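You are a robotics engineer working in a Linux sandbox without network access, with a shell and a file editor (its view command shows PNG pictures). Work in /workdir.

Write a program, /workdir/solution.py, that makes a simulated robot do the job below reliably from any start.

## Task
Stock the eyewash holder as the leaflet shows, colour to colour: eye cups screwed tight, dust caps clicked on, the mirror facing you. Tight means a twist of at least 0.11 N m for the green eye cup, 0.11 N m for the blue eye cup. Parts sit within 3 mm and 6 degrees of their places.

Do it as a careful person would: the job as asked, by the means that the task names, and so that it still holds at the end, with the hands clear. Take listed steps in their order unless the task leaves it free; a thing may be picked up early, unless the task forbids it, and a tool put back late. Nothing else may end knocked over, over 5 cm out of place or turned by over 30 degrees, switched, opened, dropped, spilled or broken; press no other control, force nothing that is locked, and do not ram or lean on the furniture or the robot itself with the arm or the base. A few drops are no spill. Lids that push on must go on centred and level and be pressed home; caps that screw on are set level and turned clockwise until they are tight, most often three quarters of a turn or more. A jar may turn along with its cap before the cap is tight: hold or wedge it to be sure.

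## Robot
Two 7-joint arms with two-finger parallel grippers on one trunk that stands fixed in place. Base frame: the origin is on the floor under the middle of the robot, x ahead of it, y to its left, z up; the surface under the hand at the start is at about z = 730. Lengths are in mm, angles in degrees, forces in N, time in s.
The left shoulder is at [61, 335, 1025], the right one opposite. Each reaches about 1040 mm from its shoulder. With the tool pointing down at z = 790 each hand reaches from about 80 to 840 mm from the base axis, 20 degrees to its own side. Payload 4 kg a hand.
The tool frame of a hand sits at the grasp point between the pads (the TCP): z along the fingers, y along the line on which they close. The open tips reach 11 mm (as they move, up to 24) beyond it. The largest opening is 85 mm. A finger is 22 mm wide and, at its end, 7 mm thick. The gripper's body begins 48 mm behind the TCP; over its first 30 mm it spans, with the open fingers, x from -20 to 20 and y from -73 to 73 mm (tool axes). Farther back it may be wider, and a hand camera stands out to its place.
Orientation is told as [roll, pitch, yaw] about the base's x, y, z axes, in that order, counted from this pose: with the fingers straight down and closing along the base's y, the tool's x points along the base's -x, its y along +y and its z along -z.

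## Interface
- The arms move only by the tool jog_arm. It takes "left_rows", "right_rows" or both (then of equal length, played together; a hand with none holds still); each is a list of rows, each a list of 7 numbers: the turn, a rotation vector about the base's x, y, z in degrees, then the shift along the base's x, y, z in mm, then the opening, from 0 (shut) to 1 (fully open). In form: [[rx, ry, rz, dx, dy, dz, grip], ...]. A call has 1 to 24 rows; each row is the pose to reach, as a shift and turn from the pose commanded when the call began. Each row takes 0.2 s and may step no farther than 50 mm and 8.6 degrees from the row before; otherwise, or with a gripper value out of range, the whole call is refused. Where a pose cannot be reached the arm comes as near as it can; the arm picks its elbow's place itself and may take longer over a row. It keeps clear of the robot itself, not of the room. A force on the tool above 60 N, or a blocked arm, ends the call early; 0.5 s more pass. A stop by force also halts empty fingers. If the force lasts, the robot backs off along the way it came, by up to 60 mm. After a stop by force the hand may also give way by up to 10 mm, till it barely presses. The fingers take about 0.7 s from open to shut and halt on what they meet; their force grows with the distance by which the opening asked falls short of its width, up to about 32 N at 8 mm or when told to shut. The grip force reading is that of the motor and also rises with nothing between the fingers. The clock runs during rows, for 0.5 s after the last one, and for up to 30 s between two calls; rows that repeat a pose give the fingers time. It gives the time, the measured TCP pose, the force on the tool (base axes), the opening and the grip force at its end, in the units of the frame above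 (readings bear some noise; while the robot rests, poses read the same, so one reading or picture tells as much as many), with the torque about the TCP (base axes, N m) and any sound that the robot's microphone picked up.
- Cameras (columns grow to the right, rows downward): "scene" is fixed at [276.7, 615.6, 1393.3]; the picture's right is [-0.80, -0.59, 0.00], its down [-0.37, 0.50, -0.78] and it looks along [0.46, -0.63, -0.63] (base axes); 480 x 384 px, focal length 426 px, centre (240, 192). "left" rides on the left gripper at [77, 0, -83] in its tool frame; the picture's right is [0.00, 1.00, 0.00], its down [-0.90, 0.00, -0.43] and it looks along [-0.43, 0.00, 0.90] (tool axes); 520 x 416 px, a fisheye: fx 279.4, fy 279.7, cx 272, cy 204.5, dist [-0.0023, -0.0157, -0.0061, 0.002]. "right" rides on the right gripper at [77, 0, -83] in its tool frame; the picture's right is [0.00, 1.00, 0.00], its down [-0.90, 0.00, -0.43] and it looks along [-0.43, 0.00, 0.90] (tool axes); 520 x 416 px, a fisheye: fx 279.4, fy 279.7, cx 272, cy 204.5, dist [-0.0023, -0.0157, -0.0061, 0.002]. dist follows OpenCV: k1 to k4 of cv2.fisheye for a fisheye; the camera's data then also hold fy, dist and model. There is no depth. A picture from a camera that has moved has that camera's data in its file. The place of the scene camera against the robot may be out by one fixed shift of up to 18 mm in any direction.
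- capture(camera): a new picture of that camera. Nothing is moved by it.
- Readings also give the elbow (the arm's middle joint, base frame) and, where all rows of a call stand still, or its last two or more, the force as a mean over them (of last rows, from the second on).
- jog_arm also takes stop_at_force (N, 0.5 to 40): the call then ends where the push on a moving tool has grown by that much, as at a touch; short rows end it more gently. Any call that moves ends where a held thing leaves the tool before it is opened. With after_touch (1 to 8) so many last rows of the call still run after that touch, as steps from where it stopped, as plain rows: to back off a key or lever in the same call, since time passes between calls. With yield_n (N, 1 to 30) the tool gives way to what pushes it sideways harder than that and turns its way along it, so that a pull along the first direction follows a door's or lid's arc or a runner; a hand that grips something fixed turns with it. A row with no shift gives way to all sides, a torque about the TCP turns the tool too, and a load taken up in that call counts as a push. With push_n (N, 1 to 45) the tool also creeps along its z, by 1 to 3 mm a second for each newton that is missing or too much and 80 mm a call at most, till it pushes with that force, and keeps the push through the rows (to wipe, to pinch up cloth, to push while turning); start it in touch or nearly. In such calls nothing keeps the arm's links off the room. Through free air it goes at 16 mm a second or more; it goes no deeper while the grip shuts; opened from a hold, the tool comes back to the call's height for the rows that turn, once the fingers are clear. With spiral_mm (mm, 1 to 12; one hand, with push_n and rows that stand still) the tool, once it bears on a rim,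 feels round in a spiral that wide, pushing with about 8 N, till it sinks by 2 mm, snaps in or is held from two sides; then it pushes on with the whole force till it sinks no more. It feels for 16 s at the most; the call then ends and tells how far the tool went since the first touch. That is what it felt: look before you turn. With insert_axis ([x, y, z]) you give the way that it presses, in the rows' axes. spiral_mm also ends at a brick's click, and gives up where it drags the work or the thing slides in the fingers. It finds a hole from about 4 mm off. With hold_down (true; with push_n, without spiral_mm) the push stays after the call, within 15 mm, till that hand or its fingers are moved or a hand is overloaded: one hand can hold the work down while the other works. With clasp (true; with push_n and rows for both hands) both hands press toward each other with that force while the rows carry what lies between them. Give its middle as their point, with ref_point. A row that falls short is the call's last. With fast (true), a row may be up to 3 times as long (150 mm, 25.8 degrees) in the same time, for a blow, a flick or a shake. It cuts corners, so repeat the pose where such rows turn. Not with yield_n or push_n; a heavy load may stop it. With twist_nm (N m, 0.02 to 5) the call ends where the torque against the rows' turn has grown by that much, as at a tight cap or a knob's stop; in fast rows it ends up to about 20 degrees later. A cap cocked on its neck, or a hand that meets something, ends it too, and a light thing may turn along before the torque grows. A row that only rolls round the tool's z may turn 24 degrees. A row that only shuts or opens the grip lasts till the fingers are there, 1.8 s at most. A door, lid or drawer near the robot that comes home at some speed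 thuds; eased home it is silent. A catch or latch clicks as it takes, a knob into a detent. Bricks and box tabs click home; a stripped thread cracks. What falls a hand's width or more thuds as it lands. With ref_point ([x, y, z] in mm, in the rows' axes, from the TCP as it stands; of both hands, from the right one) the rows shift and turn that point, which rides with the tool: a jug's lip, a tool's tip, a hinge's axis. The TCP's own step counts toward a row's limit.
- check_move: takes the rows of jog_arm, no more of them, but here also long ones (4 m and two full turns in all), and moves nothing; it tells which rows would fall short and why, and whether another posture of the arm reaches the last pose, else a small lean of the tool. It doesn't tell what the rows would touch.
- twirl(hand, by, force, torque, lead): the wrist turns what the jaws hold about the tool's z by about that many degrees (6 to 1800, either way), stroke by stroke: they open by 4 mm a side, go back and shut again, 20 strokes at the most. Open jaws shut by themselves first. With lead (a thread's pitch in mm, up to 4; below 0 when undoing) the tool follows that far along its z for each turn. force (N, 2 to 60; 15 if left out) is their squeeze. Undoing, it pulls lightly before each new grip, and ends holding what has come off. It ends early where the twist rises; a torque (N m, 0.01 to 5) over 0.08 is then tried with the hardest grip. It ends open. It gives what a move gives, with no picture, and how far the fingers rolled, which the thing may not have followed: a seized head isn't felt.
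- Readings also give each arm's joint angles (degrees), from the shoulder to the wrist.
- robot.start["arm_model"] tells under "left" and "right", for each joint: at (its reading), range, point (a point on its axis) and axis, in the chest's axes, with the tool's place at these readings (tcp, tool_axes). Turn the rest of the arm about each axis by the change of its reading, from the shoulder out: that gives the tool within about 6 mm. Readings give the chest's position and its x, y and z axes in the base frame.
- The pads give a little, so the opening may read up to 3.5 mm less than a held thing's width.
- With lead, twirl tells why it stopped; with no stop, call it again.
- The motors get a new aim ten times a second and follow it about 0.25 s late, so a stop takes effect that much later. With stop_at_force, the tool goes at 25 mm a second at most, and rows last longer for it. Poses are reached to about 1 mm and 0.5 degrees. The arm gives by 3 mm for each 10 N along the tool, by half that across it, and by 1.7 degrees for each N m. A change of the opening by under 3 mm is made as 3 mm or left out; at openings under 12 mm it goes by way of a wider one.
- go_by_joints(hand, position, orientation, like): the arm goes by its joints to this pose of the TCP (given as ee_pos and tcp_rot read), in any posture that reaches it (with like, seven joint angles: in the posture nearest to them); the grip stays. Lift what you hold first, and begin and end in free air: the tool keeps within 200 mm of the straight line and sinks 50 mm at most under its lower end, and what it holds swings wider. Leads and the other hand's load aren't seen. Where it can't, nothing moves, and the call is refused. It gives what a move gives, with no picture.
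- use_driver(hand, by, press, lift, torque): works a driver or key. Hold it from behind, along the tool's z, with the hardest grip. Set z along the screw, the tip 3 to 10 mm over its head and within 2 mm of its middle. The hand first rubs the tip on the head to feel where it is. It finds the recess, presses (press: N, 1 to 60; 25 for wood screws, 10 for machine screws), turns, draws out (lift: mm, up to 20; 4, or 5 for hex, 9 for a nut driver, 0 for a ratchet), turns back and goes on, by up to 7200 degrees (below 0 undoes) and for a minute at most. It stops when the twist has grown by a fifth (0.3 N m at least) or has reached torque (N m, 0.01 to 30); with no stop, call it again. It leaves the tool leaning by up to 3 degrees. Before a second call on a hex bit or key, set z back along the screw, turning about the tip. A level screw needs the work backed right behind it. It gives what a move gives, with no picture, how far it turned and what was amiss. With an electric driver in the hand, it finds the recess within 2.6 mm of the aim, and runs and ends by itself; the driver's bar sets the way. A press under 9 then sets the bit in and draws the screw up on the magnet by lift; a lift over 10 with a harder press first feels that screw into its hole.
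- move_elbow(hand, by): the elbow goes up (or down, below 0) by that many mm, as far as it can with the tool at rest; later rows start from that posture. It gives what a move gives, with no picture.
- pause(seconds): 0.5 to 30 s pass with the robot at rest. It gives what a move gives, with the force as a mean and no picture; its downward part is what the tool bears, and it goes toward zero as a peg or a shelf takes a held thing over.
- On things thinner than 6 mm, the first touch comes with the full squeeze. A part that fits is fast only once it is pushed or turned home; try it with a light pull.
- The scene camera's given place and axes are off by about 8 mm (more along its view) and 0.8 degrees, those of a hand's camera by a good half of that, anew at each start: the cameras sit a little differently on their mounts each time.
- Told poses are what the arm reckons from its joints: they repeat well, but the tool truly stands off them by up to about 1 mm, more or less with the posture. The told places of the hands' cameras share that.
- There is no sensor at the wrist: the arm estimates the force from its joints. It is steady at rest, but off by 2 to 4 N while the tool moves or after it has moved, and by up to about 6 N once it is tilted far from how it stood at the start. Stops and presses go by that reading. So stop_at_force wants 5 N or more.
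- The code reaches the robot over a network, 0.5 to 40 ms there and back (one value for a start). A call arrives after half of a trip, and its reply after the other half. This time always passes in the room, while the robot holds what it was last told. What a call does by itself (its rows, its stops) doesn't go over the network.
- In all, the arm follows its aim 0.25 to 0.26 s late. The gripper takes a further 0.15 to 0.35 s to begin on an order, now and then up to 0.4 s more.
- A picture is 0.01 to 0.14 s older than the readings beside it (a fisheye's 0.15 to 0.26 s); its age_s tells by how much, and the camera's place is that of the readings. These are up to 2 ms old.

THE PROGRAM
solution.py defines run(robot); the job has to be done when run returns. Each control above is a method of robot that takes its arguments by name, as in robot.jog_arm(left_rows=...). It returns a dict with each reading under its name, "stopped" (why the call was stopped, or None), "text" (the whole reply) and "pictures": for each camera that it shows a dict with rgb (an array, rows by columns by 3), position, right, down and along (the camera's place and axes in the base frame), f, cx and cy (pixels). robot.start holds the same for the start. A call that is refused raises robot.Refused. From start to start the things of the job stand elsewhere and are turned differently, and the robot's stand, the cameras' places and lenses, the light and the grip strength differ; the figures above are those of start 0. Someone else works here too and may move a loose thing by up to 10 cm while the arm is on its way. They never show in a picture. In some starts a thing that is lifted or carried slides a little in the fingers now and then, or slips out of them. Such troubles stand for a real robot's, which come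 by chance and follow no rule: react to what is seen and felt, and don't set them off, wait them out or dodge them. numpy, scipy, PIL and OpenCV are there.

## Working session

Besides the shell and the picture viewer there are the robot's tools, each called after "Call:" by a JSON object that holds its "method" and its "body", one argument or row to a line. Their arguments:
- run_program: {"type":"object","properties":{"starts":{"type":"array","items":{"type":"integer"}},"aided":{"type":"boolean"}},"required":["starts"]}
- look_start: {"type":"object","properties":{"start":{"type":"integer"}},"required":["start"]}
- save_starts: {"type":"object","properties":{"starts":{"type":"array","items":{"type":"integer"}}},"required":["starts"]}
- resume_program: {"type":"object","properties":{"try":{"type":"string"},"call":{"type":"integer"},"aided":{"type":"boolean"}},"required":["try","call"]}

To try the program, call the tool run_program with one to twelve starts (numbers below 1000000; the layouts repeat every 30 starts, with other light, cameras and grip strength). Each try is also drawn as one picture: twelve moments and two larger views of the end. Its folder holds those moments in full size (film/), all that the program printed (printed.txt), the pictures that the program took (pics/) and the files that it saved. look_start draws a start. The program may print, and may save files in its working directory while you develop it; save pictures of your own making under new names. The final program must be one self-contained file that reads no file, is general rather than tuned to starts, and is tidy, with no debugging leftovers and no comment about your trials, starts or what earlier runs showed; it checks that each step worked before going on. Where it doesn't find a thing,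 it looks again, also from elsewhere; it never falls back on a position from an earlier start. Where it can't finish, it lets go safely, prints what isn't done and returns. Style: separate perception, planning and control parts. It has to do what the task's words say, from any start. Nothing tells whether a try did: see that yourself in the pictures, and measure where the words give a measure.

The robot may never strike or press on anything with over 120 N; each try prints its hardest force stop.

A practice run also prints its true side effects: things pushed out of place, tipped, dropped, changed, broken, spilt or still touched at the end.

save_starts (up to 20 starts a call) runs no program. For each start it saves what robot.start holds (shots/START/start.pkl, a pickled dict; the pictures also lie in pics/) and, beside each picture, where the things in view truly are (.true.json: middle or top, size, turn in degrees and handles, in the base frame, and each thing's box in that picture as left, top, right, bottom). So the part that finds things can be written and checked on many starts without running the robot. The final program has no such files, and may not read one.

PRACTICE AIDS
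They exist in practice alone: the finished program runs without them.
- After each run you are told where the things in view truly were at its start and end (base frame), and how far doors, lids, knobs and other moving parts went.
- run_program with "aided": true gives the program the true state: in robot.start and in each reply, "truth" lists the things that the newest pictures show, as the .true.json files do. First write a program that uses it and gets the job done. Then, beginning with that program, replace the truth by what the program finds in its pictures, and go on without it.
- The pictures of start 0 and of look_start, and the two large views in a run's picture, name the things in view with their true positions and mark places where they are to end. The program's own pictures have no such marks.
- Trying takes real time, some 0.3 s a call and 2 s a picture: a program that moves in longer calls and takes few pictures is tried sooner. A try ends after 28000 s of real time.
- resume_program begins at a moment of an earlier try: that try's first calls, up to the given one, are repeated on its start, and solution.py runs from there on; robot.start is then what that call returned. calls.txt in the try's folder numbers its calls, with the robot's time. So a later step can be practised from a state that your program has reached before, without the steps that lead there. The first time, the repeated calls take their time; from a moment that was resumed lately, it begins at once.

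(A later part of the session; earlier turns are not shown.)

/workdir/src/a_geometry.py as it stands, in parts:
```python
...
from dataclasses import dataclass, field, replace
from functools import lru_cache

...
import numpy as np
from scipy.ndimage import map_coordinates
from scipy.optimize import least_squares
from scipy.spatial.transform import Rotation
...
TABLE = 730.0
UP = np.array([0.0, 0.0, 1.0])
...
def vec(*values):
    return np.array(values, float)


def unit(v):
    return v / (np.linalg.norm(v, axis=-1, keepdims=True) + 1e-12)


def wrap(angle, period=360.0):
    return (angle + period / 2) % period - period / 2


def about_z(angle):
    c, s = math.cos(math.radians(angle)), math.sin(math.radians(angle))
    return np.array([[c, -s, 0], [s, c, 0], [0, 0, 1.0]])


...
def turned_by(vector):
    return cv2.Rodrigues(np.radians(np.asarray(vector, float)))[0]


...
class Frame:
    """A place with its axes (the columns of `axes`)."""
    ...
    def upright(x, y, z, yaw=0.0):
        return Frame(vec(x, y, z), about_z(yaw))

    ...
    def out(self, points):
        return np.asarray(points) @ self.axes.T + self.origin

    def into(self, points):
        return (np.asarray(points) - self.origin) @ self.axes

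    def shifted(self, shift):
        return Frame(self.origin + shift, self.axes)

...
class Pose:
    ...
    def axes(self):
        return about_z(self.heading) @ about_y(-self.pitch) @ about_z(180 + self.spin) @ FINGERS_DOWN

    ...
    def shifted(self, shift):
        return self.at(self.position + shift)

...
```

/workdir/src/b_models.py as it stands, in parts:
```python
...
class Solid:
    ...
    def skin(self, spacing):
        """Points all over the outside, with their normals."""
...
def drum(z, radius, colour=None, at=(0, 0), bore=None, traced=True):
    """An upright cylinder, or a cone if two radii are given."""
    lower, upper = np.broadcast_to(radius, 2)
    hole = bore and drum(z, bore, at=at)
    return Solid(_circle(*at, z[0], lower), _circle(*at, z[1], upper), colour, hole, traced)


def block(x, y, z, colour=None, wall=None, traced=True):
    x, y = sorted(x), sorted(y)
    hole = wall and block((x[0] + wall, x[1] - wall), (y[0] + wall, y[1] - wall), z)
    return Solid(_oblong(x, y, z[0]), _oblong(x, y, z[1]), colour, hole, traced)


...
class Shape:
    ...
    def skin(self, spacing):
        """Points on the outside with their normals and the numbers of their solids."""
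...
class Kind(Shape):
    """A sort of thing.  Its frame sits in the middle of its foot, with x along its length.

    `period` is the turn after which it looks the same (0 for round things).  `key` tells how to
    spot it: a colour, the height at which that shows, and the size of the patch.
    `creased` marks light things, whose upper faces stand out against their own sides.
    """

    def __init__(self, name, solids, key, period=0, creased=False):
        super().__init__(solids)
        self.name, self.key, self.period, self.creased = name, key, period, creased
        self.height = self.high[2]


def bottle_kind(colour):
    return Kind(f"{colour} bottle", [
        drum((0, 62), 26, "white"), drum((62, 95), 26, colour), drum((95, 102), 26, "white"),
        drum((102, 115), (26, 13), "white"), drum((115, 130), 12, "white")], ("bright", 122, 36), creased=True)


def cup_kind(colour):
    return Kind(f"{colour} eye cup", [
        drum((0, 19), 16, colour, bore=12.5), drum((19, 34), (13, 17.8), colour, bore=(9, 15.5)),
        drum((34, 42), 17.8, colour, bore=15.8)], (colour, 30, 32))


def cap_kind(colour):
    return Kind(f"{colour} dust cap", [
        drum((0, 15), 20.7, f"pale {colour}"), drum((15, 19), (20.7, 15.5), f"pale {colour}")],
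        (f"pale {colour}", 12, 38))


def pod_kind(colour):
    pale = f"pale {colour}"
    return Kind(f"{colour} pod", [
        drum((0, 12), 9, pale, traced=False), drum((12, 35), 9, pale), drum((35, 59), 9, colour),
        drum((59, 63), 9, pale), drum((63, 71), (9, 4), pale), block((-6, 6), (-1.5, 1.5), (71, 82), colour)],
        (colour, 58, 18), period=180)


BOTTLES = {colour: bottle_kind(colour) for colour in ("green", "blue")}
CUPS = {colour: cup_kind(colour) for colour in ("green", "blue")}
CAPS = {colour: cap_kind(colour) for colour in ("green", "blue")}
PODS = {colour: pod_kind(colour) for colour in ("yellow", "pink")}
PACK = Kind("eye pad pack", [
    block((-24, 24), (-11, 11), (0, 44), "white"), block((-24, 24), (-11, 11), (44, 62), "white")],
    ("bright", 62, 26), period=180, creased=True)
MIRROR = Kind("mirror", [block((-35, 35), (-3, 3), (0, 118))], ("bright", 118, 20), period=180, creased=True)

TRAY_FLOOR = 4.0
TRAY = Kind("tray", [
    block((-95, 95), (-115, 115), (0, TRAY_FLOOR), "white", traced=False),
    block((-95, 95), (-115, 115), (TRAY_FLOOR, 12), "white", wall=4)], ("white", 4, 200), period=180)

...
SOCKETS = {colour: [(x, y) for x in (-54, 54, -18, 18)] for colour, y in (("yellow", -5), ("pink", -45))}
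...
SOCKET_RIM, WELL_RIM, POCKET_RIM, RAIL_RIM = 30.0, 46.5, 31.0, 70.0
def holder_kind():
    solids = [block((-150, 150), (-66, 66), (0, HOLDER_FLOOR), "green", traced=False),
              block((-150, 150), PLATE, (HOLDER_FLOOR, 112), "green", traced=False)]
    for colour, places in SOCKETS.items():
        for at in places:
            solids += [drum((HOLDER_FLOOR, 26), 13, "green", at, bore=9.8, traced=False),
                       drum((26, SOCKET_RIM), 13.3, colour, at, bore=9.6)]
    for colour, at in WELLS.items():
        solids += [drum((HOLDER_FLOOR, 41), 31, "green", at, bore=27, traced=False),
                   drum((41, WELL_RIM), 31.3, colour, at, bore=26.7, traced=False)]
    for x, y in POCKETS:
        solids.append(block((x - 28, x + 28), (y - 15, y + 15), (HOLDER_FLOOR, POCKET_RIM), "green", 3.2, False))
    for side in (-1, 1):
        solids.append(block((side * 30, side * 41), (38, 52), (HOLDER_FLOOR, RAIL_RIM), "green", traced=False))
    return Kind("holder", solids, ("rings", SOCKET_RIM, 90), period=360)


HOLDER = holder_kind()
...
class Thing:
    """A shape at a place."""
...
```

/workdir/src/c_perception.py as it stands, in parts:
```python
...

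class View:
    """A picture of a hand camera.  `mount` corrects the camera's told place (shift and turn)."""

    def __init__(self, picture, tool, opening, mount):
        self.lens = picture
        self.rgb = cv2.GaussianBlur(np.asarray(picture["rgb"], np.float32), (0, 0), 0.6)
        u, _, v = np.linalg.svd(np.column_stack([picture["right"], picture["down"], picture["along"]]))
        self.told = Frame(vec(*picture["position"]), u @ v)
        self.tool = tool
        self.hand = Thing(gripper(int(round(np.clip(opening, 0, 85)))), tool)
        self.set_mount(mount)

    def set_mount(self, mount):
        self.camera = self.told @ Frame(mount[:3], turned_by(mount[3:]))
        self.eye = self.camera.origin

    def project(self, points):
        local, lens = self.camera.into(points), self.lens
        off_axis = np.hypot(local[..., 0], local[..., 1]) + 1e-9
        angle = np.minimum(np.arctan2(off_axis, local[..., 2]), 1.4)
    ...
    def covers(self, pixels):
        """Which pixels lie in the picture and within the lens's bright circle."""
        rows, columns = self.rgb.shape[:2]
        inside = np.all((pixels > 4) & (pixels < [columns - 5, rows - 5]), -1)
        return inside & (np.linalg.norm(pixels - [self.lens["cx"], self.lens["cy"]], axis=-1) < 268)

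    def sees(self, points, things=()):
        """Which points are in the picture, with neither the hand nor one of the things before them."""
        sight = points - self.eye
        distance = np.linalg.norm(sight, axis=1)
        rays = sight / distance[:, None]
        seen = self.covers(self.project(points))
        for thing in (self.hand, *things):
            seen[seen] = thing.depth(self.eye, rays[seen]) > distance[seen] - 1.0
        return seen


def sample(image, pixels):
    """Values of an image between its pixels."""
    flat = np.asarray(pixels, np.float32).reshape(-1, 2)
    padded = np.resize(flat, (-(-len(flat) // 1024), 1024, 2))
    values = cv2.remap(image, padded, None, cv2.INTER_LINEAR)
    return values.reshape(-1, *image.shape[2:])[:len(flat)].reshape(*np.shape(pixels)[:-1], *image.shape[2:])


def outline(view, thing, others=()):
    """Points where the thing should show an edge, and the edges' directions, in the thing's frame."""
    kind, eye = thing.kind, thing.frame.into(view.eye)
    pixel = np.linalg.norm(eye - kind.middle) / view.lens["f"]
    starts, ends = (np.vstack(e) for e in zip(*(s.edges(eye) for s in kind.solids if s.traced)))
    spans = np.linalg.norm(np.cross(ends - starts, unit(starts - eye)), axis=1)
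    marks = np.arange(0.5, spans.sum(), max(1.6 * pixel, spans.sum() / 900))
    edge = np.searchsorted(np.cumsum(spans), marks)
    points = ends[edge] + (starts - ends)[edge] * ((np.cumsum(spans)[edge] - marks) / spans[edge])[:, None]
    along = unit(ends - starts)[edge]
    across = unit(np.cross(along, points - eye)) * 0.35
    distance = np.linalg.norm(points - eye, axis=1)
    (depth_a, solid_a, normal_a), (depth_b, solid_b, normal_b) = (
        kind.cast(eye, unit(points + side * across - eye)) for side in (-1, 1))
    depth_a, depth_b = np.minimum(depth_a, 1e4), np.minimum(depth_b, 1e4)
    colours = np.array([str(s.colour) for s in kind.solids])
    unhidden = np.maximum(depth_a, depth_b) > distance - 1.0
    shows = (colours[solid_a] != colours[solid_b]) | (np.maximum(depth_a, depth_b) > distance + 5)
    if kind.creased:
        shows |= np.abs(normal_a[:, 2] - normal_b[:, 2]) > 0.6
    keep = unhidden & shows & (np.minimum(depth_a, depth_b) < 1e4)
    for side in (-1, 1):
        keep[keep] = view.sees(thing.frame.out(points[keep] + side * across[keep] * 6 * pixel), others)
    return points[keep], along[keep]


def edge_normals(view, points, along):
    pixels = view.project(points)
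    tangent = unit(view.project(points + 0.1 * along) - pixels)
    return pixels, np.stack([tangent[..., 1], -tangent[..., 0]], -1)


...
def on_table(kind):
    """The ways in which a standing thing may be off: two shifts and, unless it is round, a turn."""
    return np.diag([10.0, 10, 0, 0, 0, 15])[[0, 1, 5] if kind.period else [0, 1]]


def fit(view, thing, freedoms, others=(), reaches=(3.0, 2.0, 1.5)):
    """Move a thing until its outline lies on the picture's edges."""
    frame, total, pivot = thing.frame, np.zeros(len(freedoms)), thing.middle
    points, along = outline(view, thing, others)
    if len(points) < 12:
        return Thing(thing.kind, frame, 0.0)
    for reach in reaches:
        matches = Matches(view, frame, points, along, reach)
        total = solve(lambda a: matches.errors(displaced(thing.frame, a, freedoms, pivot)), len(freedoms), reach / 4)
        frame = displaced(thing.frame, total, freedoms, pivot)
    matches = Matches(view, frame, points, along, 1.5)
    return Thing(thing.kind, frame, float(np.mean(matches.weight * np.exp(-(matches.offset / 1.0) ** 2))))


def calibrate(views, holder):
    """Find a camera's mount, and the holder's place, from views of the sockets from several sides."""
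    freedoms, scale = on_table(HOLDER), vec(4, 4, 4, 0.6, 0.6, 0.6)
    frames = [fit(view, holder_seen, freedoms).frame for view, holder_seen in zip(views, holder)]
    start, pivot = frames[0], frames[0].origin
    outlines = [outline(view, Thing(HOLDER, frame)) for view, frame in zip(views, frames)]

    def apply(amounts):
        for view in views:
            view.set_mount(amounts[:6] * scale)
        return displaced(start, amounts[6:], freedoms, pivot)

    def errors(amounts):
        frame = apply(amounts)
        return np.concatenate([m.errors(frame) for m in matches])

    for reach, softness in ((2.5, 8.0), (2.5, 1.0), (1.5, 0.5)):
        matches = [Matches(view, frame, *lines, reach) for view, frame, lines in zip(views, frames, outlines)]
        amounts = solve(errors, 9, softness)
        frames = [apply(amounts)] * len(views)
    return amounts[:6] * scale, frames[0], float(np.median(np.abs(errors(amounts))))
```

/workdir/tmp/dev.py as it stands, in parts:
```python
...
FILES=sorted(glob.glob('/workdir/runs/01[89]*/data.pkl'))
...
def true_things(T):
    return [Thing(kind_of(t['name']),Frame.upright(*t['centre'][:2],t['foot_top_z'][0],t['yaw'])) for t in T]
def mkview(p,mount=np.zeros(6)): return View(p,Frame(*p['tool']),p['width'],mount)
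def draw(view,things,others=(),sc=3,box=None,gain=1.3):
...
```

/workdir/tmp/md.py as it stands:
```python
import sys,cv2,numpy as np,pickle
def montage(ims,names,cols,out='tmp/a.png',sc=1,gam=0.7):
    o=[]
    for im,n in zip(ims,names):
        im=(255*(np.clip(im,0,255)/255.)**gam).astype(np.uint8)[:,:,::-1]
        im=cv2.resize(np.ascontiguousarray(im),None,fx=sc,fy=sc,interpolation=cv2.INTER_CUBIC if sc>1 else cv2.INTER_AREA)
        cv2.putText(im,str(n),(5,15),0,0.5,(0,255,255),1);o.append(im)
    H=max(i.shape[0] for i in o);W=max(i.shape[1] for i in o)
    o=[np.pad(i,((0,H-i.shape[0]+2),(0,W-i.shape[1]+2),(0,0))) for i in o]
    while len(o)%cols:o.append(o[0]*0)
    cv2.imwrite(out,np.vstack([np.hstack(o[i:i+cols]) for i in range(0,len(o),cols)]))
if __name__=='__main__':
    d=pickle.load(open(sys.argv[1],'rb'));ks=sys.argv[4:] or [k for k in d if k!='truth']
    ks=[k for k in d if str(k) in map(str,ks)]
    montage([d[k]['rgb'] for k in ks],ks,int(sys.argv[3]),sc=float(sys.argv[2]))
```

View /workdir/tmp/a.png

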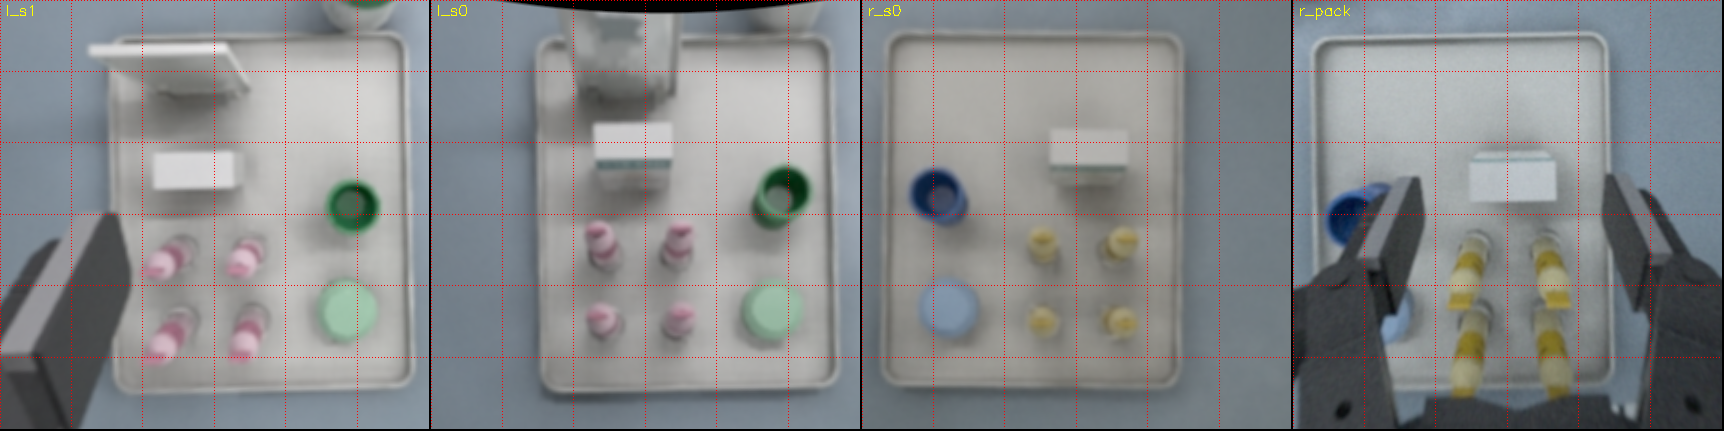

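```bash
cd /workdir; python - <<'E'
import re
p='src/b_models.py';s=open(p).read()
s=s.replace('''    `period` is the turn after which it looks the same (0 for round things).  `key` tells how to
    spot it: a colour, the height at which that shows, and the size of the patch.
    `creased` marks light things, whose upper faces stand out against their own sides.
''','''    `period` is the turn after which it looks the same (0 for round things).  `key` tells how to
    spot it: patches, each with its colour, height, length, width and place along y.
    `creased` marks light things, whose upper faces stand out against their own sides.
''')
s=s.replace('''drum((102, 115), (26, 13), "white"), drum((115, 130), 12, "white")], ("bright", 122, 36), creased=True)''','''drum((102, 115), (26, 13), "white"), drum((115, 130), 12, "white")],
        [("bright", 112, 44, 44, 0)], creased=True)''')
s=s.replace('''bore=15.8)], (colour, 30, 32))''','''bore=15.8)], [(colour, 28, 32, 32, 0)])''')
s=s.replace('''(f"pale {colour}", 12, 38))''','''[(f"pale {colour}", 12, 38, 38, 0)])''')
s=s.replace('''(colour, 58, 18), period=180)''','''[(colour, 58, 18, 18, 0)], period=180)''')
s=s.replace('''PACK = Kind("eye pad pack", [
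    block((-24, 24), (-11, 11), (0, 44), "white"), block((-24, 24), (-11, 11), (44, 62), "white")],
    ("bright", 62, 26), period=180, creased=True)
MIRROR = Kind("mirror", [block((-35, 35), (-3, 3), (0, 118))], ("bright", 118, 20), period=180, creased=True)
''','''PACK = Kind("eye pad pack", [block((-24, 24), (-11, 11), (0, 62), "white")],
            [("bright", 62, 48, 22, 0)], period=180, creased=True)
MIRROR = Kind("mirror", [block((-35, 35), (-3, 3), (0, 114)), block((-35, 35), (-3, 3), (114, 118), "white")],
              [("bright", 118, 70, 6, 0)], period=180, creased=True)
''')
s=s.replace('''    block((-95, 95), (-115, 115), (0, TRAY_FLOOR), "white", traced=False),
    block((-95, 95), (-115, 115), (TRAY_FLOOR, 12), "white", wall=4)], ("white", 4, 200), period=180)''','''    block((-102, 102), (-122, 122), (0, TRAY_FLOOR), "white", traced=False),
    block((-104, 104), (-124, 124), (TRAY_FLOOR, 13), "white", wall=4)], [("white", 10, 208, 248, 0)], period=180)''')
s=s.replace('''    return Kind("holder", solids, ("rings", SOCKET_RIM, 90), period=360)''','''    rows = [(colour, SOCKET_RIM, 134, 26, places[0][1]) for colour, places in SOCKETS.items()]
    return Kind("holder", solids, rows, period=360)''')
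s=s.replace('''MIRROR = Kind("mirror", [block((-35, 35), (-3, 3), (0, 114)), block((-35, 35), (-3, 3), (114, 118), "white")],
              [("bright", 118, 70, 6, 0)], period=180, creased=True)''','''MIRROR = Kind("mirror", [block((-35, 35), (-3, 3), (0, 118), "white")],
              [("bright", 118, 70, 6, 0)], period=180, creased=True)''')
open(p,'w').write(s)

p='src/c_perception.py';s=open(p).read()
s=s.replace('''class View:
    """A picture of a hand camera.  `mount` corrects the camera's told place (shift and turn)."""

    def __init__(self, picture, tool, opening, mount):
        self.lens = picture
''','''HUES = {"green": 210, "blue": 137, "pink": 21, "yellow": 282}
SATURATIONS = {
    "green": (0.28, 0.42, 9), "blue": (0.3, 0.42, 9), "pink": (0.2, 0.34, 9), "yellow": (0.35, 0.55, 9),
    "pale green": (0.15, 0.25, 0.42), "pale blue": (0.18, 0.24, 0.38), "pale pink": (0.04, 0.12, 9),
    "pale yellow": (0.08, 0.2, 9)}
WHITE_OVER_TABLE = vec(1.13, 1, 0.91)


def ramp(values, zero, one):
    return np.clip((values - zero) / (one - zero), 0, 1)


@dataclass
class Camera:
    """What is learnt about a hand's camera: how far it is off its told place, and how it shows grey."""
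    mount: np.ndarray = field(default_factory=lambda: np.zeros(6))
    grey: np.ndarray = None


class View:
    """A picture of a hand's camera."""

    def __init__(self, picture, tool, opening, camera):
        self.lens, self.camera, self.tones = picture, camera, {}
''')
s=s.replace('''        self.set_mount(mount)

    def set_mount(self, mount):
        self.camera = self.told @ Frame(mount[:3], turned_by(mount[3:]))
        self.eye = self.camera.origin

    def project(self, points):
        local, lens = self.camera.into(points), self.lens
''','''        self.set_mount(camera.mount)

    def set_mount(self, mount):
        self.frame = self.told @ Frame(mount[:3], turned_by(mount[3:]))
        self.eye = self.frame.origin

    def project(self, points):
        local, lens = self.frame.into(points), self.lens
''')
s=s.replace('''        return seen


def sample(''','''        return seen

    @cached_property
    def slopes(self):
        return [cv2.Sobel(cv2.GaussianBlur(self.rgb, (0, 0), 0.8), -1, *way, scale=0.25) for way in ((1, 0), (0, 1))]

    @cached_property
    def shades(self):
        """Hue, saturation and brightness (1 for the table) of each pixel."""
        balanced = cv2.GaussianBlur(self.rgb, (0, 0), 0.7) / self.camera.grey.astype(np.float32) + 0.08
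        red, blue = np.log(balanced[..., 0] / balanced[..., 1]), np.log(balanced[..., 2] / balanced[..., 1])
        return np.degrees(np.arctan2(blue, red)), np.hypot(red, blue), balanced.mean(2) / 1.08

    def tone(self, colour):
        """How well each pixel has a colour, from 0 to 1."""
        if colour not in self.tones:
            hue, saturation, brightness = self.shades
            if colour == "bright":
                tone = ramp(saturation, 0.2, 0.08) * np.log(brightness + 0.3)
            elif colour == "white":
                tone = ramp(saturation, 0.13, 0.07) * ramp(brightness, 0.5, 0.75)
            else:
                faint, clear, most = SATURATIONS[colour]
                tone = (ramp(np.abs(wrap(hue - HUES[colour.split()[-1]])), 38, 20)
                        * ramp(saturation, faint, clear) * ramp(saturation, most + 0.12, most))
                if colour.startswith("pale"):
                    tone *= ramp(brightness, 0.6, 0.85)
            self.tones[colour] = tone.astype(np.float32)
        return self.tones[colour]


def grey_from_table(views):
    """How a camera shows a grey as bright as the table, whose colour is the commonest one on it."""
    spots = level_grid((440, 900), (-500, 500), 25.0, TABLE).reshape(-1, 3)
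    colours = np.vstack([sample(view.rgb, view.project(spots[view.sees(spots)])) for view in views])
    chroma = np.log(colours + 3)
    chroma -= chroma.mean(1, keepdims=True)
    alike = np.linalg.norm(chroma[::4, None] - chroma, axis=2) < 0.04
    return np.median(colours[alike[alike.sum(1).argmax()]], 0) * WHITE_OVER_TABLE


def level_grid(x_range, y_range, step, height):
    x, y = np.meshgrid(np.arange(*x_range, step), np.arange(*y_range, step), indexing="ij")
    return np.stack([x, y, np.full_like(x, height)], -1)


def sample(''')
s+='''

def surface(view, thing, others=()):
    """Points of the thing that the camera should see, by their colours, in the thing's frame."""
    points, normals, owner = thing.kind.skin(max(3.0, round(thing.kind.radius / 14)))
    squareness = (unit(thing.frame.into(view.eye) - points) * normals).sum(1)
    shown = squareness > 0.35
    shown[shown] = view.sees(thing.frame.out(points[shown]), (thing, *others))
    colours = np.array([solid.colour for solid in thing.kind.solids])[owner]
    groups = {colour: points[shown & (colours == colour)] for colour in set(colours[shown])}
    return {colour: group[::1 + len(group) // 60] for colour, group in groups.items() if len(group) >= 6}


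def colour_agreement(view, groups, place):
    """How well the picture has the expected colours; `place` puts points of the thing into the room."""
    shares = [sample(view.tone(colour), view.project(place(points))).mean(-1) for colour, points in groups.items()]
    return (np.min(shares, 0) + np.mean(shares, 0)) / 2 if shares else 0.0


def key_patterns(kind, step):
    """For each turn of a kind, one pattern for each key patch: plus inside of it, minus around it."""
    half = max(math.hypot(length / 2, width / 2 + abs(y)) for _, _, length, width, y in kind.key) + 12
    cells = math.ceil(half / step)
    x, y = np.mgrid[-cells:cells + 1, -cells:cells + 1] * step
    is_round = kind.key[0][2] == kind.key[0][3]
    for yaw in [-90.0] if is_round else np.arange(0, kind.period, 7.5):
        u, v = np.tensordot(about_z(yaw)[:2, :2].T, [x, y], 1)
        patterns = []
        for _, _, length, width, offset in kind.key:
            beyond = np.hypot(u, v) - length / 2 if is_round else np.maximum(
                np.abs(u) - length / 2, np.abs(v - offset) - width / 2)
            inside = ramp(beyond, step / 2, -step / 2)
            around = ramp(beyond, 8 + step, 8) - inside
            patterns.append((inside / inside.sum() - around / around.sum()).astype(np.float32))
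        yield float(yaw), patterns


def sightings(view, kind, area, floor, count, others):
    """The places in an area where the key patches of a kind stand out the most."""
    step = max(2.5, kind.radius / 36)
    grids = [level_grid(*area, step, floor + height) for _, height, *_ in kind.key]
    pixels = [view.project(grid) for grid in grids]
    maps = [sample(view.tone(colour), at) * view.covers(at) for (colour, *_), at in zip(kind.key, pixels)]
    yaws, responses = zip(*((yaw, sum(cv2.filter2D(m, -1, p, borderType=cv2.BORDER_REPLICATE)
                                      for m, p in zip(maps, patterns)) / len(maps))
                            for yaw, patterns in key_patterns(kind, step)))
    best, turn = np.max(responses, 0), np.argmax(responses, 0)
    apart = 2 * round(kind.key[0][2] / step / 3) + 1
    peaks = np.argwhere((best >= cv2.dilate(best, np.ones((apart, apart)))) & (best > 0.04))
    peaks = peaks[np.argsort(-best[tuple(peaks.T)])][:12 * count]
    peaks = peaks[view.sees(grids[0][tuple(peaks.T)], others)][:count]
    return [Thing(kind, Frame.upright(*grids[0][i, j, :2], floor, yaws[turn[i, j]])) for i, j in peaks]


def nudge(view, thing, others, span=9.0):
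    """Try a thing at places nearby and keep the one that suits colours and edges best."""
    groups, (points, along) = surface(view, thing, others), outline(view, thing, others)
    if len(points) < 12:
        return thing
    points, along = points[::1 + len(points) // 120], along[::1 + len(points) // 120]
    normals = edge_normals(view, thing.frame.out(points), along @ thing.frame.axes.T)[1]
    step = span / 6
    shifts = level_grid((-span, span + 0.1), (-span, span + 0.1), step, 0.0).reshape(-1, 1, 3)
    turns = (-3.0, 0.0, 3.0) if thing.kind.key[0][2] != thing.kind.key[0][3] else (0.0,)
    options = []
    for turn in turns:
        frame = Frame(thing.frame.origin, about_z(turn) @ thing.frame.axes)
        pixels = view.project(frame.out(points) + shifts)
        across = sum(sample(slope, pixels) * normals[:, [k]] for k, slope in enumerate(view.slopes))
        edges = np.sqrt(np.minimum(np.linalg.norm(across, axis=-1), 25)).mean(-1)
        merit = edges * (0.3 + colour_agreement(view, groups, lambda p: frame.out(p) + shifts))
        options.append((merit.max(), frame.shifted(shifts[merit.argmax(), 0])))
    return Thing(thing.kind, max(options, key=lambda option: option[0])[1])


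def measure(view, thing, others=(), span=9.0):
    """Find exactly where a thing stands that is known roughly, and score how well it shows there."""
    if span:
        thing = nudge(view, thing, others, span)
    return rated(view, fit(view, thing, on_table(thing.kind), others), others)


def rated(view, thing, others=()):
    """Add the colours and the share that is in sight to a fitted thing's score."""
    agreement = colour_agreement(view, surface(view, thing, others), thing.frame.out)
    return Thing(thing.kind, thing.frame, float(thing.score * agreement))


def detect(view, kind, area, floor_at, others=(), count=4):
    """Things of a kind that seem to stand in an area, the likeliest first."""
    found = []
    for thing in sightings(view, kind, area, floor_at(None), count, others):
        rise = floor_at(thing.frame.origin) - thing.frame.origin[2]
        sight = thing.frame.origin + UP * kind.key[0][1] - view.eye
        found.append(measure(view, Thing(kind, thing.frame.shifted(sight * rise / sight[2])), others))
    return sorted(found, key=lambda thing: -thing.score)
'''
open(p,'w').write(s)
p='src/a_geometry.py';s=open(p).read()
s=s.replace("from functools import lru_cache","from functools import cached_property, lru_cache").replace("from scipy.ndimage import map_coordinates\n","")
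open(p,'w').write(s)
p='tmp/dev.py';s=open(p).read()
s=s.replace("def mkview(p,mount=np.zeros(6)): return View(p,Frame(*p['tool']),p['width'],mount)","def mkview(p,cam=None): return View(p,Frame(*p['tool']),p['width'],cam or Camera())")
open(p,'w').write(s)
E
cat > tmp/t_det.py <<'E'
from dev import *
cv2.setNumThreads(1)
M=pickle.load(open('tmp/mounts.pkl','rb'))
def full_truth(d):
    T=true_things([t for i,t in enumerate(d['truth'])])
    pods=[t for t in T if t.kind is PODS['pink']][:4];F=Frame.upright(*np.mean([t.frame.origin for t in pods],0),pods[0].frame.yaw)
    T.append(Thing(TRAY,F@Frame.upright(32,51,-4)))
    pods=[t for t in T if t.kind is PODS['yellow']][:4];F=Frame.upright(*np.mean([t.frame.origin for t in pods],0),pods[0].frame.yaw)
    T.append(Thing(TRAY,F@Frame.upright(-32,51,-4)))
    if not any(t.kind is CUPS['blue'] for t in T): T.append(Thing(CUPS['blue'],F@Frame.upright(-95,57,0)))
    if not any(t.kind is CAPS['blue'] for t in T): T.append(Thing(CAPS['blue'],F@Frame.upright(-91,-17,0)))
    return T
if __name__=='__main__':
  res=[];t0=time.time()
  for f in FILES[int(sys.argv[1])::2]:
    d=pickle.load(open(f,'rb'));T=full_truth(d)
    trays=[t for t in T if t.kind is TRAY]
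    floor=lambda p:734. if p is None or any((np.abs(t.frame.into(p)[:2])<[104,124]).all() for t in trays) else 730.
    for h in 'lr':
        cam=Camera();vs={k:mkview(d[h+'_'+k],cam) for k in('s0','s1','s2')};cam.grey=grey_from_table(vs.values())
        for k,v in vs.items():
            side=1 if h=='l' else -1
            area=((380,1000),sorted((-side*250,side*600)))
            for kind in [HOLDER,TRAY,*BOTTLES.values(),MIRROR,PACK,*PODS.values(),*CUPS.values(),*CAPS.values()]:
                others=[t for t in T if t.kind is not kind and t.kind.height>kind.height and kind is not HOLDER]
                t1=time.time()
                R=detect(v,kind,area,(lambda p:730.) if kind in(TRAY,HOLDER) else floor,others,count=6 if kind in PODS.values() else 2 if kind in(TRAY,HOLDER) else 4)
                for r in R:
                    e=min([(np.linalg.norm((r.frame.origin-t.frame.origin)[:2]),abs(wrap(r.frame.yaw-t.frame.yaw,kind.period or 1e-3)),i) for i,t in enumerate(T) if t.kind is kind],default=(999,0,-1))
                    res.append((f[-20:-9],h+k,kind.name,r.score,*e,r.frame.origin,(time.time()-t1)/len(R)))
  pickle.dump(res,open(f'tmp/det{sys.argv[1]}.pkl','wb'));print(time.time()-t0)
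E
cat > tmp/t_det2.py <<'E'
import pickle,numpy as np
np.set_printoptions(suppress=True,precision=2,linewidth=200)
R=pickle.load(open('tmp/det0.pkl','rb'))+pickle.load(open('tmp/det1.pkl','rb'))
for kind in dict.fromkeys(r[2] for r in R):
    K=[r for r in R if r[2]==kind];best={}
    for r in K:
        if r[4]<20: best[r[0],r[6]]=max(best.get((r[0],r[6]),(0,)),(r[3],r[4],r[5]))
    B=np.array(list(best.values()));F=sorted([r for r in K if r[4]>=20],key=lambda r:-r[3])
    print(f'{kind:15s} n={len(B)} true min',np.sort(B[:,0])[:4],'med %.2f'%np.median(B[:,0]),'err',np.percentile(B[:,1],[50,100]),'yaw',B[:,2].max().round(1),'t %.2f'%(sum(r[8] for r in K)/90),'false',[(r[0][-7:],r[1],round(r[3],2),round(r[4])) for r in F[:3]])
E
export OMP_NUM_THREADS=1 OPENBLAS_NUM_THREADS=1; (python tmp/t_det.py 0 & python tmp/t_det.py 1; wait); python tmp/t_det2.py
```

```text
86.73719954490662
100.09706807136536
holder          n=16 true min [0.44 0.65 0.69 0.7 ] med 0.71 err [4.72 7.21] yaw 1.1 t 0.37 false [('_start6', 'ls0', 0.18, 82), ('_start6', 'rs1', 0.17, 39), ('_start3', 'rs1', 0.13, 34)]
tray            n=7 true min [0.26 0.3  0.47 0.48] med 0.48 err [ 8.29 19.53] yaw 89.3 t 0.13 false [('start25', 'ls1', 0.79, 29), ('start20', 'rs0', 0.66, 22), ('start25', 'rs1', 0.63, 30)]
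green bottle    n=14 true min [0.46 0.52 0.52 0.58] med 0.64 err [4.78 6.72] yaw 0.0 t 0.14 false [('_start4', 'rs1', 0.86, 443), ('start25', 'rs0', 0.74, 655), ('_start6', 'rs1', 0.74, 400)]
blue bottle     n=15 true min [0.24 0.35 0.45 0.46] med 0.64 err [3.38 8.61] yaw 0.0 t 0.14 false [('start16', 'ls1', 0.77, 560), ('start20', 'ls2', 0.77, 449), ('start21', 'ls1', 0.77, 386)]
mirror          n=15 true min [0.59 0.62 0.62 0.63] med 0.67 err [ 5.71 13.67] yaw 1.6 t 0.22 false [('_start6', 'ls2', 0.92, 276), ('start16', 'ls1', 0.8, 278), ('start12', 'ls1', 0.74, 143)]
eye pad pack    n=27 true min [0.56 0.61 0.74 0.75] med 0.83 err [4.44 9.29] yaw 1.2 t 0.23 false [('start10', 'ls1', 0.68, 217), ('_start4', 'ls1', 0.64, 237), ('_start6', 'rs1', 0.64, 73)]
yellow pod      n=59 true min [0.2  0.2  0.21 0.22] med 0.58 err [ 5.04 15.63] yaw 30.1 t 0.20 false [('start28', 'rs2', 0.41, 23), ('_start2', 'rs2', 0.36, 350), ('_start2', 'ls1', 0.33, 387)]
pink pod        n=60 true min [0.2  0.3  0.31 0.31] med 0.59 err [ 5.17 14.18] yaw 31.9 t 0.19 false [('_start4', 'ls2', 0.44, 21), ('_start4', 'ls2', 0.36, 21), ('_start7', 'ls1', 0.36, 232)]
green eye cup   n=15 true min [0.38 0.39 0.39 0.42] med 0.60 err [4.48 9.2 ] yaw 0.0 t 0.17 false [('_start4', 'ls0', 0.77, 343), ('start16', 'ls0', 0.59, 378), ('start21', 'ls0', 0.51, 309)]
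green dust cap  n=15 true min [0.55 0.59 0.62 0.65] med 0.67 err [ 6.16 11.62] yaw 0.0 t 0.12 false [('start10', 'rs2', 0.34, 494), ('start21', 'ls1', 0.29, 412), ('start12', 'ls1', 0.27, 562)]
blue dust cap   n=15 true min [0.58 0.6  0.63 0.64] med 0.66 err [3.31 7.32] yaw 0.0 t 0.08 false [('_start0', 'rs2', 0.26, 283), ('start16', 'ls1', 0.18, 186), ('_start0', 'rs0', 0.17, 439)]
blue eye cup    n=15 true min [0.36 0.38 0.41 0.42] med 0.45 err [ 5.37 11.14] yaw 0.0 t 0.07 false [('start21', 'rs2', 0.54, 368), ('start25', 'ls0', 0.35, 147), ('_start0', 'rs1', 0.3, 380)]
```

```bash
cd /workdir; python - <<'E'
p='src/c_perception.py';s=open(p).read()
s=s.replace('''    """Points where the thing should show an edge, and the edges' directions, in the thing's frame."""''','''    """Points where the thing should show an edge and the edges' directions, both in the thing's frame,
    and the share of its edges that nothing else hides."""''')
s=s.replace('''    for side in (-1, 1):
        keep[keep] = view.sees(thing.frame.out(points[keep] + side * across[keep] * 6 * pixel), others)
    return points[keep], along[keep]''','''    whole = max(1, keep.sum())
    for side in (-1, 1):
        keep[keep] = view.sees(thing.frame.out(points[keep] + side * across[keep] * 6 * pixel), others)
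    return points[keep], along[keep], keep.sum() / whole''')
s=s.replace('''    points, along = outline(view, thing, others)
    if len(points) < 12:
        return Thing(thing.kind, frame, 0.0)''','''    points, along, in_sight = outline(view, thing, others)
    if len(points) < 12:
        return Thing(thing.kind, frame, 0.0)''')
s=s.replace('''    return Thing(thing.kind, frame, float(np.mean(matches.weight * np.exp(-(matches.offset / 1.0) ** 2))))''','''    support = np.mean(matches.weight * np.exp(-matches.offset ** 2))
    return Thing(thing.kind, frame, float(support * ramp(in_sight, 0.1, 0.6)))''')
s=s.replace("outlines = [outline(view, Thing(HOLDER, frame)) for view, frame in zip(views, frames)]","outlines = [outline(view, Thing(HOLDER, frame))[:2] for view, frame in zip(views, frames)]")
s=s.replace("groups, (points, along) = surface(view, thing, others), outline(view, thing, others)","groups, (points, along, _) = surface(view, thing, others), outline(view, thing, others)")
s=s.replace('''    """Add the colours and the share that is in sight to a fitted thing's score."""
    agreement = colour_agreement(view, surface(view, thing, others), thing.frame.out)
    return''','''    """Take the colours into a fitted thing's score.  It counts against it if some are out of sight."""
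    groups = surface(view, thing, others)
    agreement = colour_agreement(view, groups, thing.frame.out)
    if len(groups) < len({solid.colour for solid in thing.kind.solids}):
        agreement *= 0.7
    return''')
open(p,'w').write(s)
p='tmp/t_det.py';s=open(p).read()
s=s.replace("(time.time()-t1)/len(R)))","(time.time()-t1)/len(R),f,r.frame.yaw))")
open(p,'w').write(s)
E
cat > tmp/t_det3.py <<'E'
from t_det import *
R=pickle.load(open('tmp/det0.pkl','rb'))+pickle.load(open('tmp/det1.pkl','rb'))
KINDS={k.name:k for k in [HOLDER,TRAY,*BOTTLES.values(),MIRROR,PACK,*PODS.values(),*CUPS.values(),*CAPS.values()]}
ims=[];ns=[]
for kind in sys.argv[1:]:
    for r in sorted([r for r in R if r[2]==kind and r[4]>=20],key=lambda r:-r[3])[:6]:
        d=pickle.load(open(r[9],'rb'));v=mkview(d[r[1][0]+'_'+r[1][1:]]);t=Thing(KINDS[kind],Frame.upright(*r[7],r[10]))
        ims.append(draw(v,[t],sc=1 if kind=='tray' else 2.5));ns.append(f'{r[0][-2:]}{r[1]} {kind} {r[3]:.2f}')
montage(ims,ns,6,gam=1)
E
export OMP_NUM_THREADS=1 OPENBLAS_NUM_THREADS=1; (python tmp/t_det.py 0 & python tmp/t_det.py 1; wait); python tmp/t_det2.py; python tmp/t_det3.py tray mirror 'eye pad pack'
```

```text
86.69828701019287
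101.31622743606567
holder          n=16 true min [0.44 0.65 0.69 0.69] med 0.71 err [4.36 7.21] yaw 0.8 t 0.37 false [('_start6', 'rs1', 0.17, 39), ('_start6', 'ls0', 0.13, 82), ('_start3', 'rs1', 0.09, 34)]
tray            n=7 true min [0.26 0.3  0.43 0.48] med 0.48 err [ 8.29 19.53] yaw 89.3 t 0.14 false [('start28', 'rs1', 0.59, 22), ('_start0', 'rs1', 0.58, 28), ('_start2', 'rs1', 0.58, 32)]
green bottle    n=14 true min [0.46 0.48 0.5  0.51] med 0.53 err [5.47 8.76] yaw 0.0 t 0.14 false [('_start4', 'rs1', 0.6, 443), ('start25', 'rs0', 0.52, 655), ('_start6', 'rs1', 0.52, 400)]
blue bottle     n=15 true min [0.24 0.35 0.44 0.45] med 0.51 err [3.61 8.94] yaw 0.0 t 0.14 false [('start16', 'ls1', 0.54, 560), ('start20', 'ls2', 0.54, 449), ('start21', 'ls1', 0.54, 386)]
mirror          n=15 true min [0.59 0.62 0.62 0.63] med 0.67 err [ 5.71 13.67] yaw 1.6 t 0.22 false [('start21', 'ls0', 0.57, 442), ('_start1', 'rs1', 0.52, 374), ('_start0', 'rs0', 0.52, 811)]
eye pad pack    n=27 true min [0.56 0.61 0.74 0.75] med 0.83 err [4.44 9.29] yaw 1.2 t 0.24 false [('_start0', 'ls1', 0.56, 82), ('start21', 'rs0', 0.54, 294), ('_start6', 'ls0', 0.53, 64)]
yellow pod      n=59 true min [0.2  0.2  0.21 0.22] med 0.58 err [ 5.06 15.63] yaw 30.1 t 0.21 false [('_start2', 'rs2', 0.36, 350), ('start28', 'rs2', 0.33, 23), ('_start2', 'ls2', 0.33, 298)]
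pink pod        n=60 true min [0.2  0.3  0.31 0.31] med 0.59 err [ 5.17 14.18] yaw 31.9 t 0.19 false [('_start4', 'ls2', 0.44, 21), ('_start4', 'ls2', 0.36, 21), ('_start0', 'rs2', 0.31, 344)]
green eye cup   n=15 true min [0.38 0.39 0.39 0.42] med 0.57 err [3.91 9.2 ] yaw 0.0 t 0.17 false [('_start4', 'ls0', 0.47, 306), ('start20', 'ls2', 0.46, 295), ('start21', 'ls0', 0.46, 309)]
green dust cap  n=15 true min [0.55 0.59 0.59 0.61] med 0.67 err [ 6.21 11.52] yaw 0.0 t 0.12 false [('start10', 'rs2', 0.3, 494), ('start21', 'ls1', 0.29, 412), ('start12', 'ls1', 0.27, 562)]
blue dust cap   n=15 true min [0.58 0.6  0.63 0.64] med 0.66 err [3.31 7.32] yaw 0.0 t 0.09 false [('start16', 'ls1', 0.17, 186), ('_start0', 'rs0', 0.17, 439), ('start28', 'rs1', 0.13, 415)]
blue eye cup    n=15 true min [0.36 0.38 0.41 0.42] med 0.45 err [ 5.37 11.14] yaw 0.0 t 0.07 false [('start25', 'ls0', 0.19, 147), ('_start0', 'rs1', 0.16, 380), ('_start0', 'rs0', 0.14, 428)]
```

View /workdir/tmp/a.png

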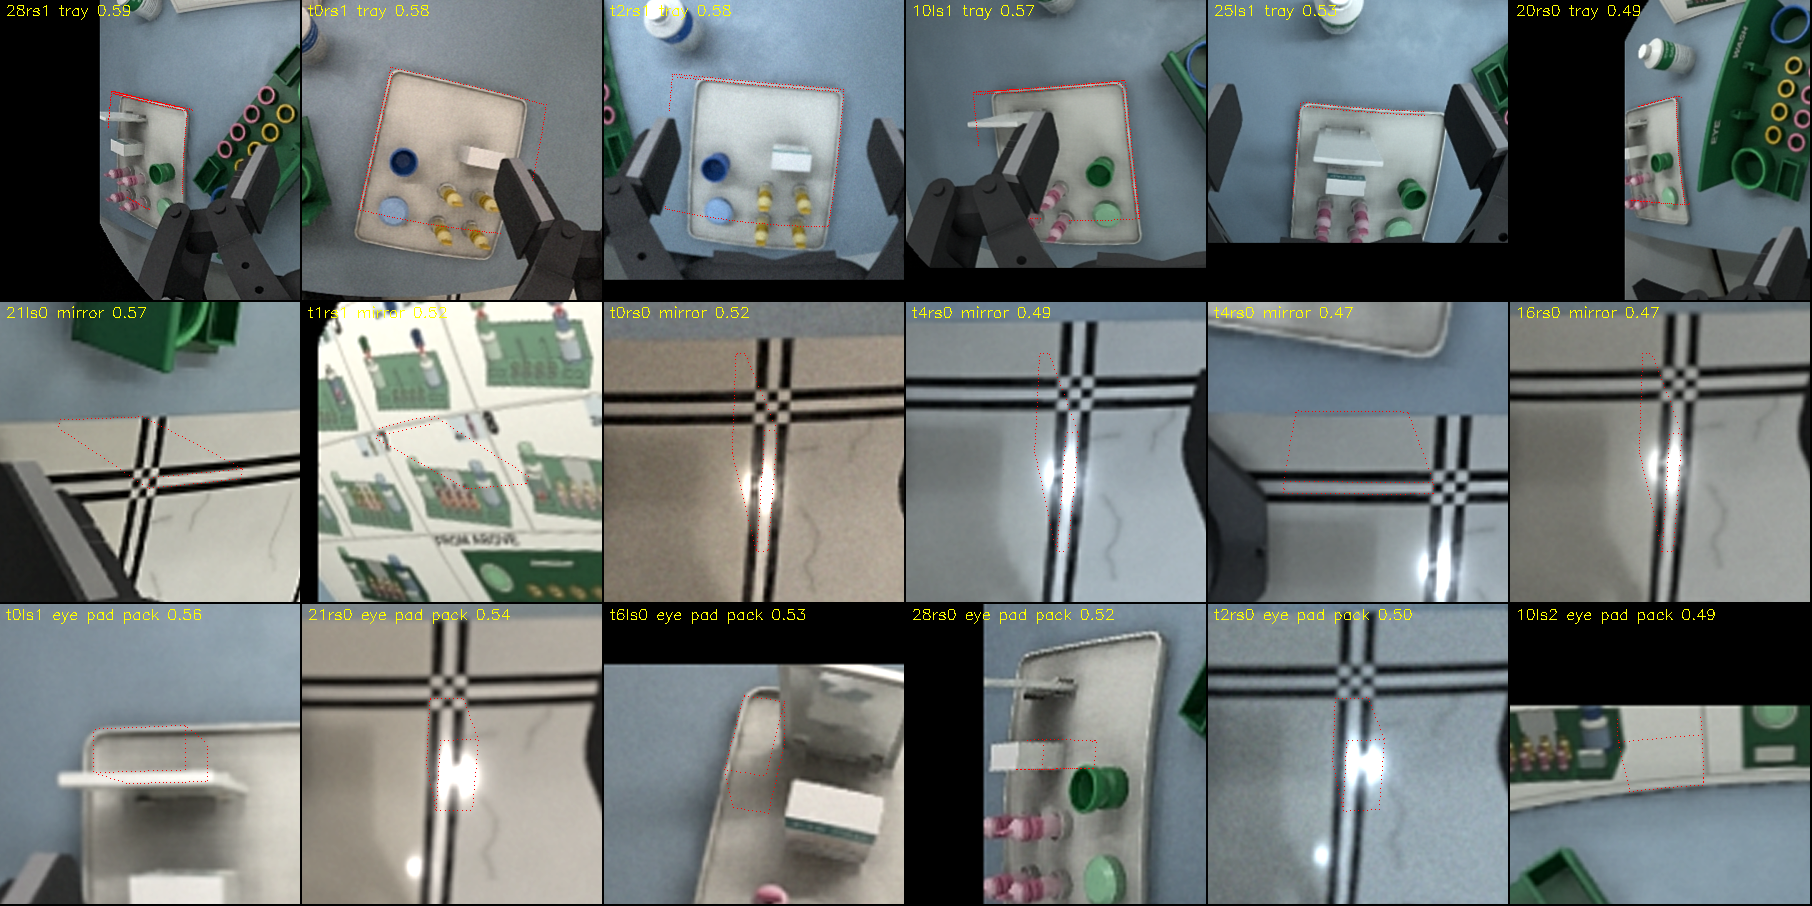

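```bash
cd /workdir; cat > tmp/v3.py <<'E'
from t_det import *
d=pickle.load(open('runs/019_start2/data.pkl','rb'));h='r'
cam=Camera();vs={k:mkview(d[h+'_'+k],cam) for k in('s0','s1','s2')};cam.grey=grey_from_table(vs.values())
v=vs['s1'];print(cam.grey)
print([(t.frame.origin,t.frame.yaw) for t in sightings(v,TRAY,((380,1000),(-600,250)),730.,3,[])],[(t.frame.origin,t.frame.yaw) for t in full_truth(d) if t.kind is TRAY])
ims=[v.rgb]+[np.dstack([v.tone(c)*255]*3) for c in('white','bright','pale blue','yellow','pale yellow','green','blue')]
montage(ims,'rgb white bright paleblue yellow paleyellow green blue'.split(),4,sc=.8,gam=1)
E
python tmp/v3.py
```

```text
[100.97 108.02 111.97]
[(array([ 640.95, -249.07,  730.  ]), 172.5), (array([996.39, 155.86, 730.  ]), 0.0), (array([622.95, 245.84, 730.  ]), 157.5)] [(array([622.85, 298.24, 730.  ]), -92.0), (array([ 605.59, -253.57,  730.  ]), -95.0)]
```

View /workdir/tmp/a.png

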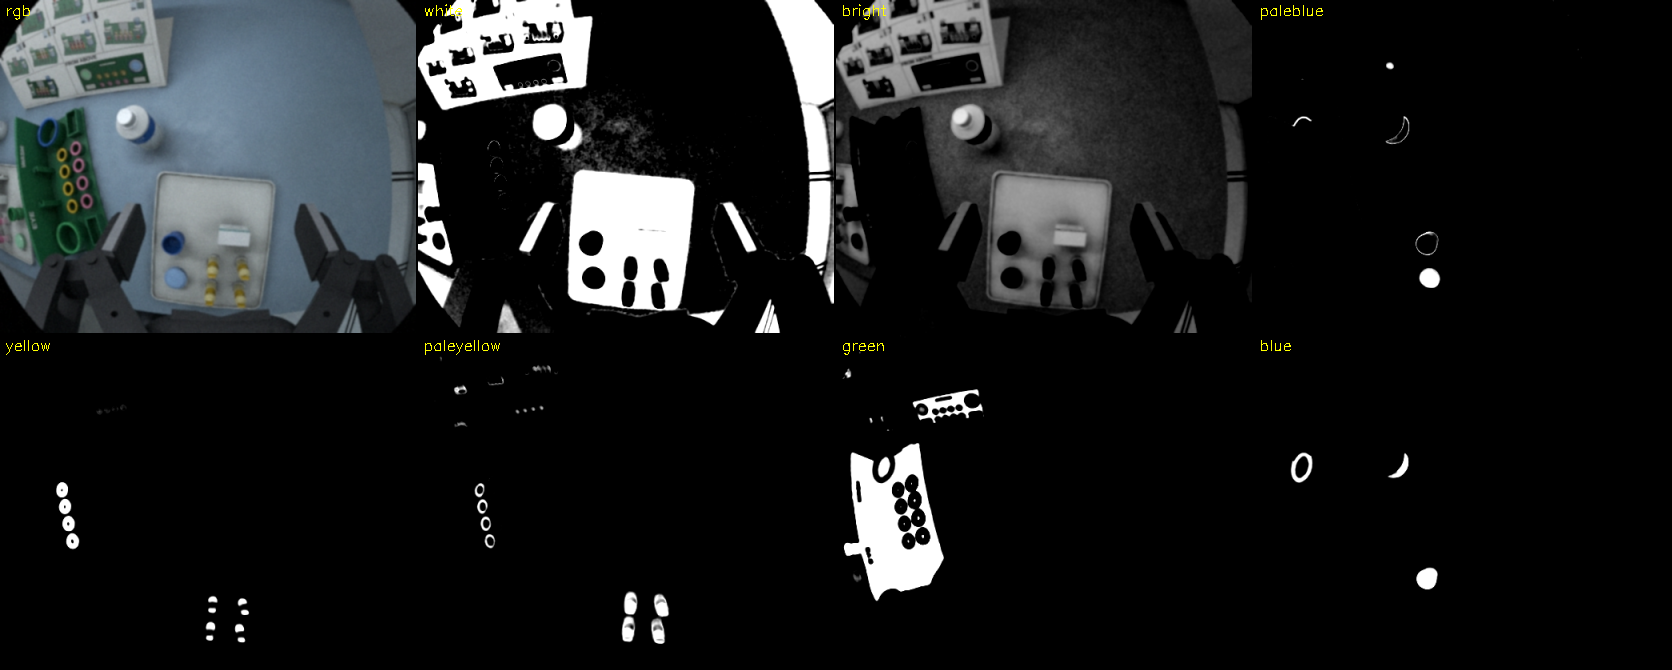

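```bash
cd /workdir; cat >> tmp/v3.py <<'E'
step=4.5;g=level_grid((380,1000),(-600,250),step,740.);at=v.project(g);m=sample(v.tone('white'),at)*v.covers(at)
P=dict(key_patterns(TRAY,step));ims=[np.dstack([m*255]*3)]
for y in(82.5,172.5):
    r=cv2.filter2D(m,-1,P[y][0],borderType=cv2.BORDER_REPLICATE);print(y,r.max(),g[np.unravel_index(r.argmax(),r.shape)]);ims+=[np.dstack([r*255]*3),np.dstack([128+P[y][0]*1e5]*3)]
montage(ims,range(5),5,sc=2,gam=1)
E
python tmp/v3.py
```

```text
[100.97 108.02 111.97]
[(array([ 640.95, -249.07,  730.  ]), 172.5), (array([996.39, 155.86, 730.  ]), 0.0), (array([622.95, 245.84, 730.  ]), 157.5)] [(array([622.85, 298.24, 730.  ]), -92.0), (array([ 605.59, -253.57,  730.  ]), -95.0)]
82.5 0.40556434 [ 623. -258.  740.]
172.5 0.6029651 [ 641. -249.  740.]
```

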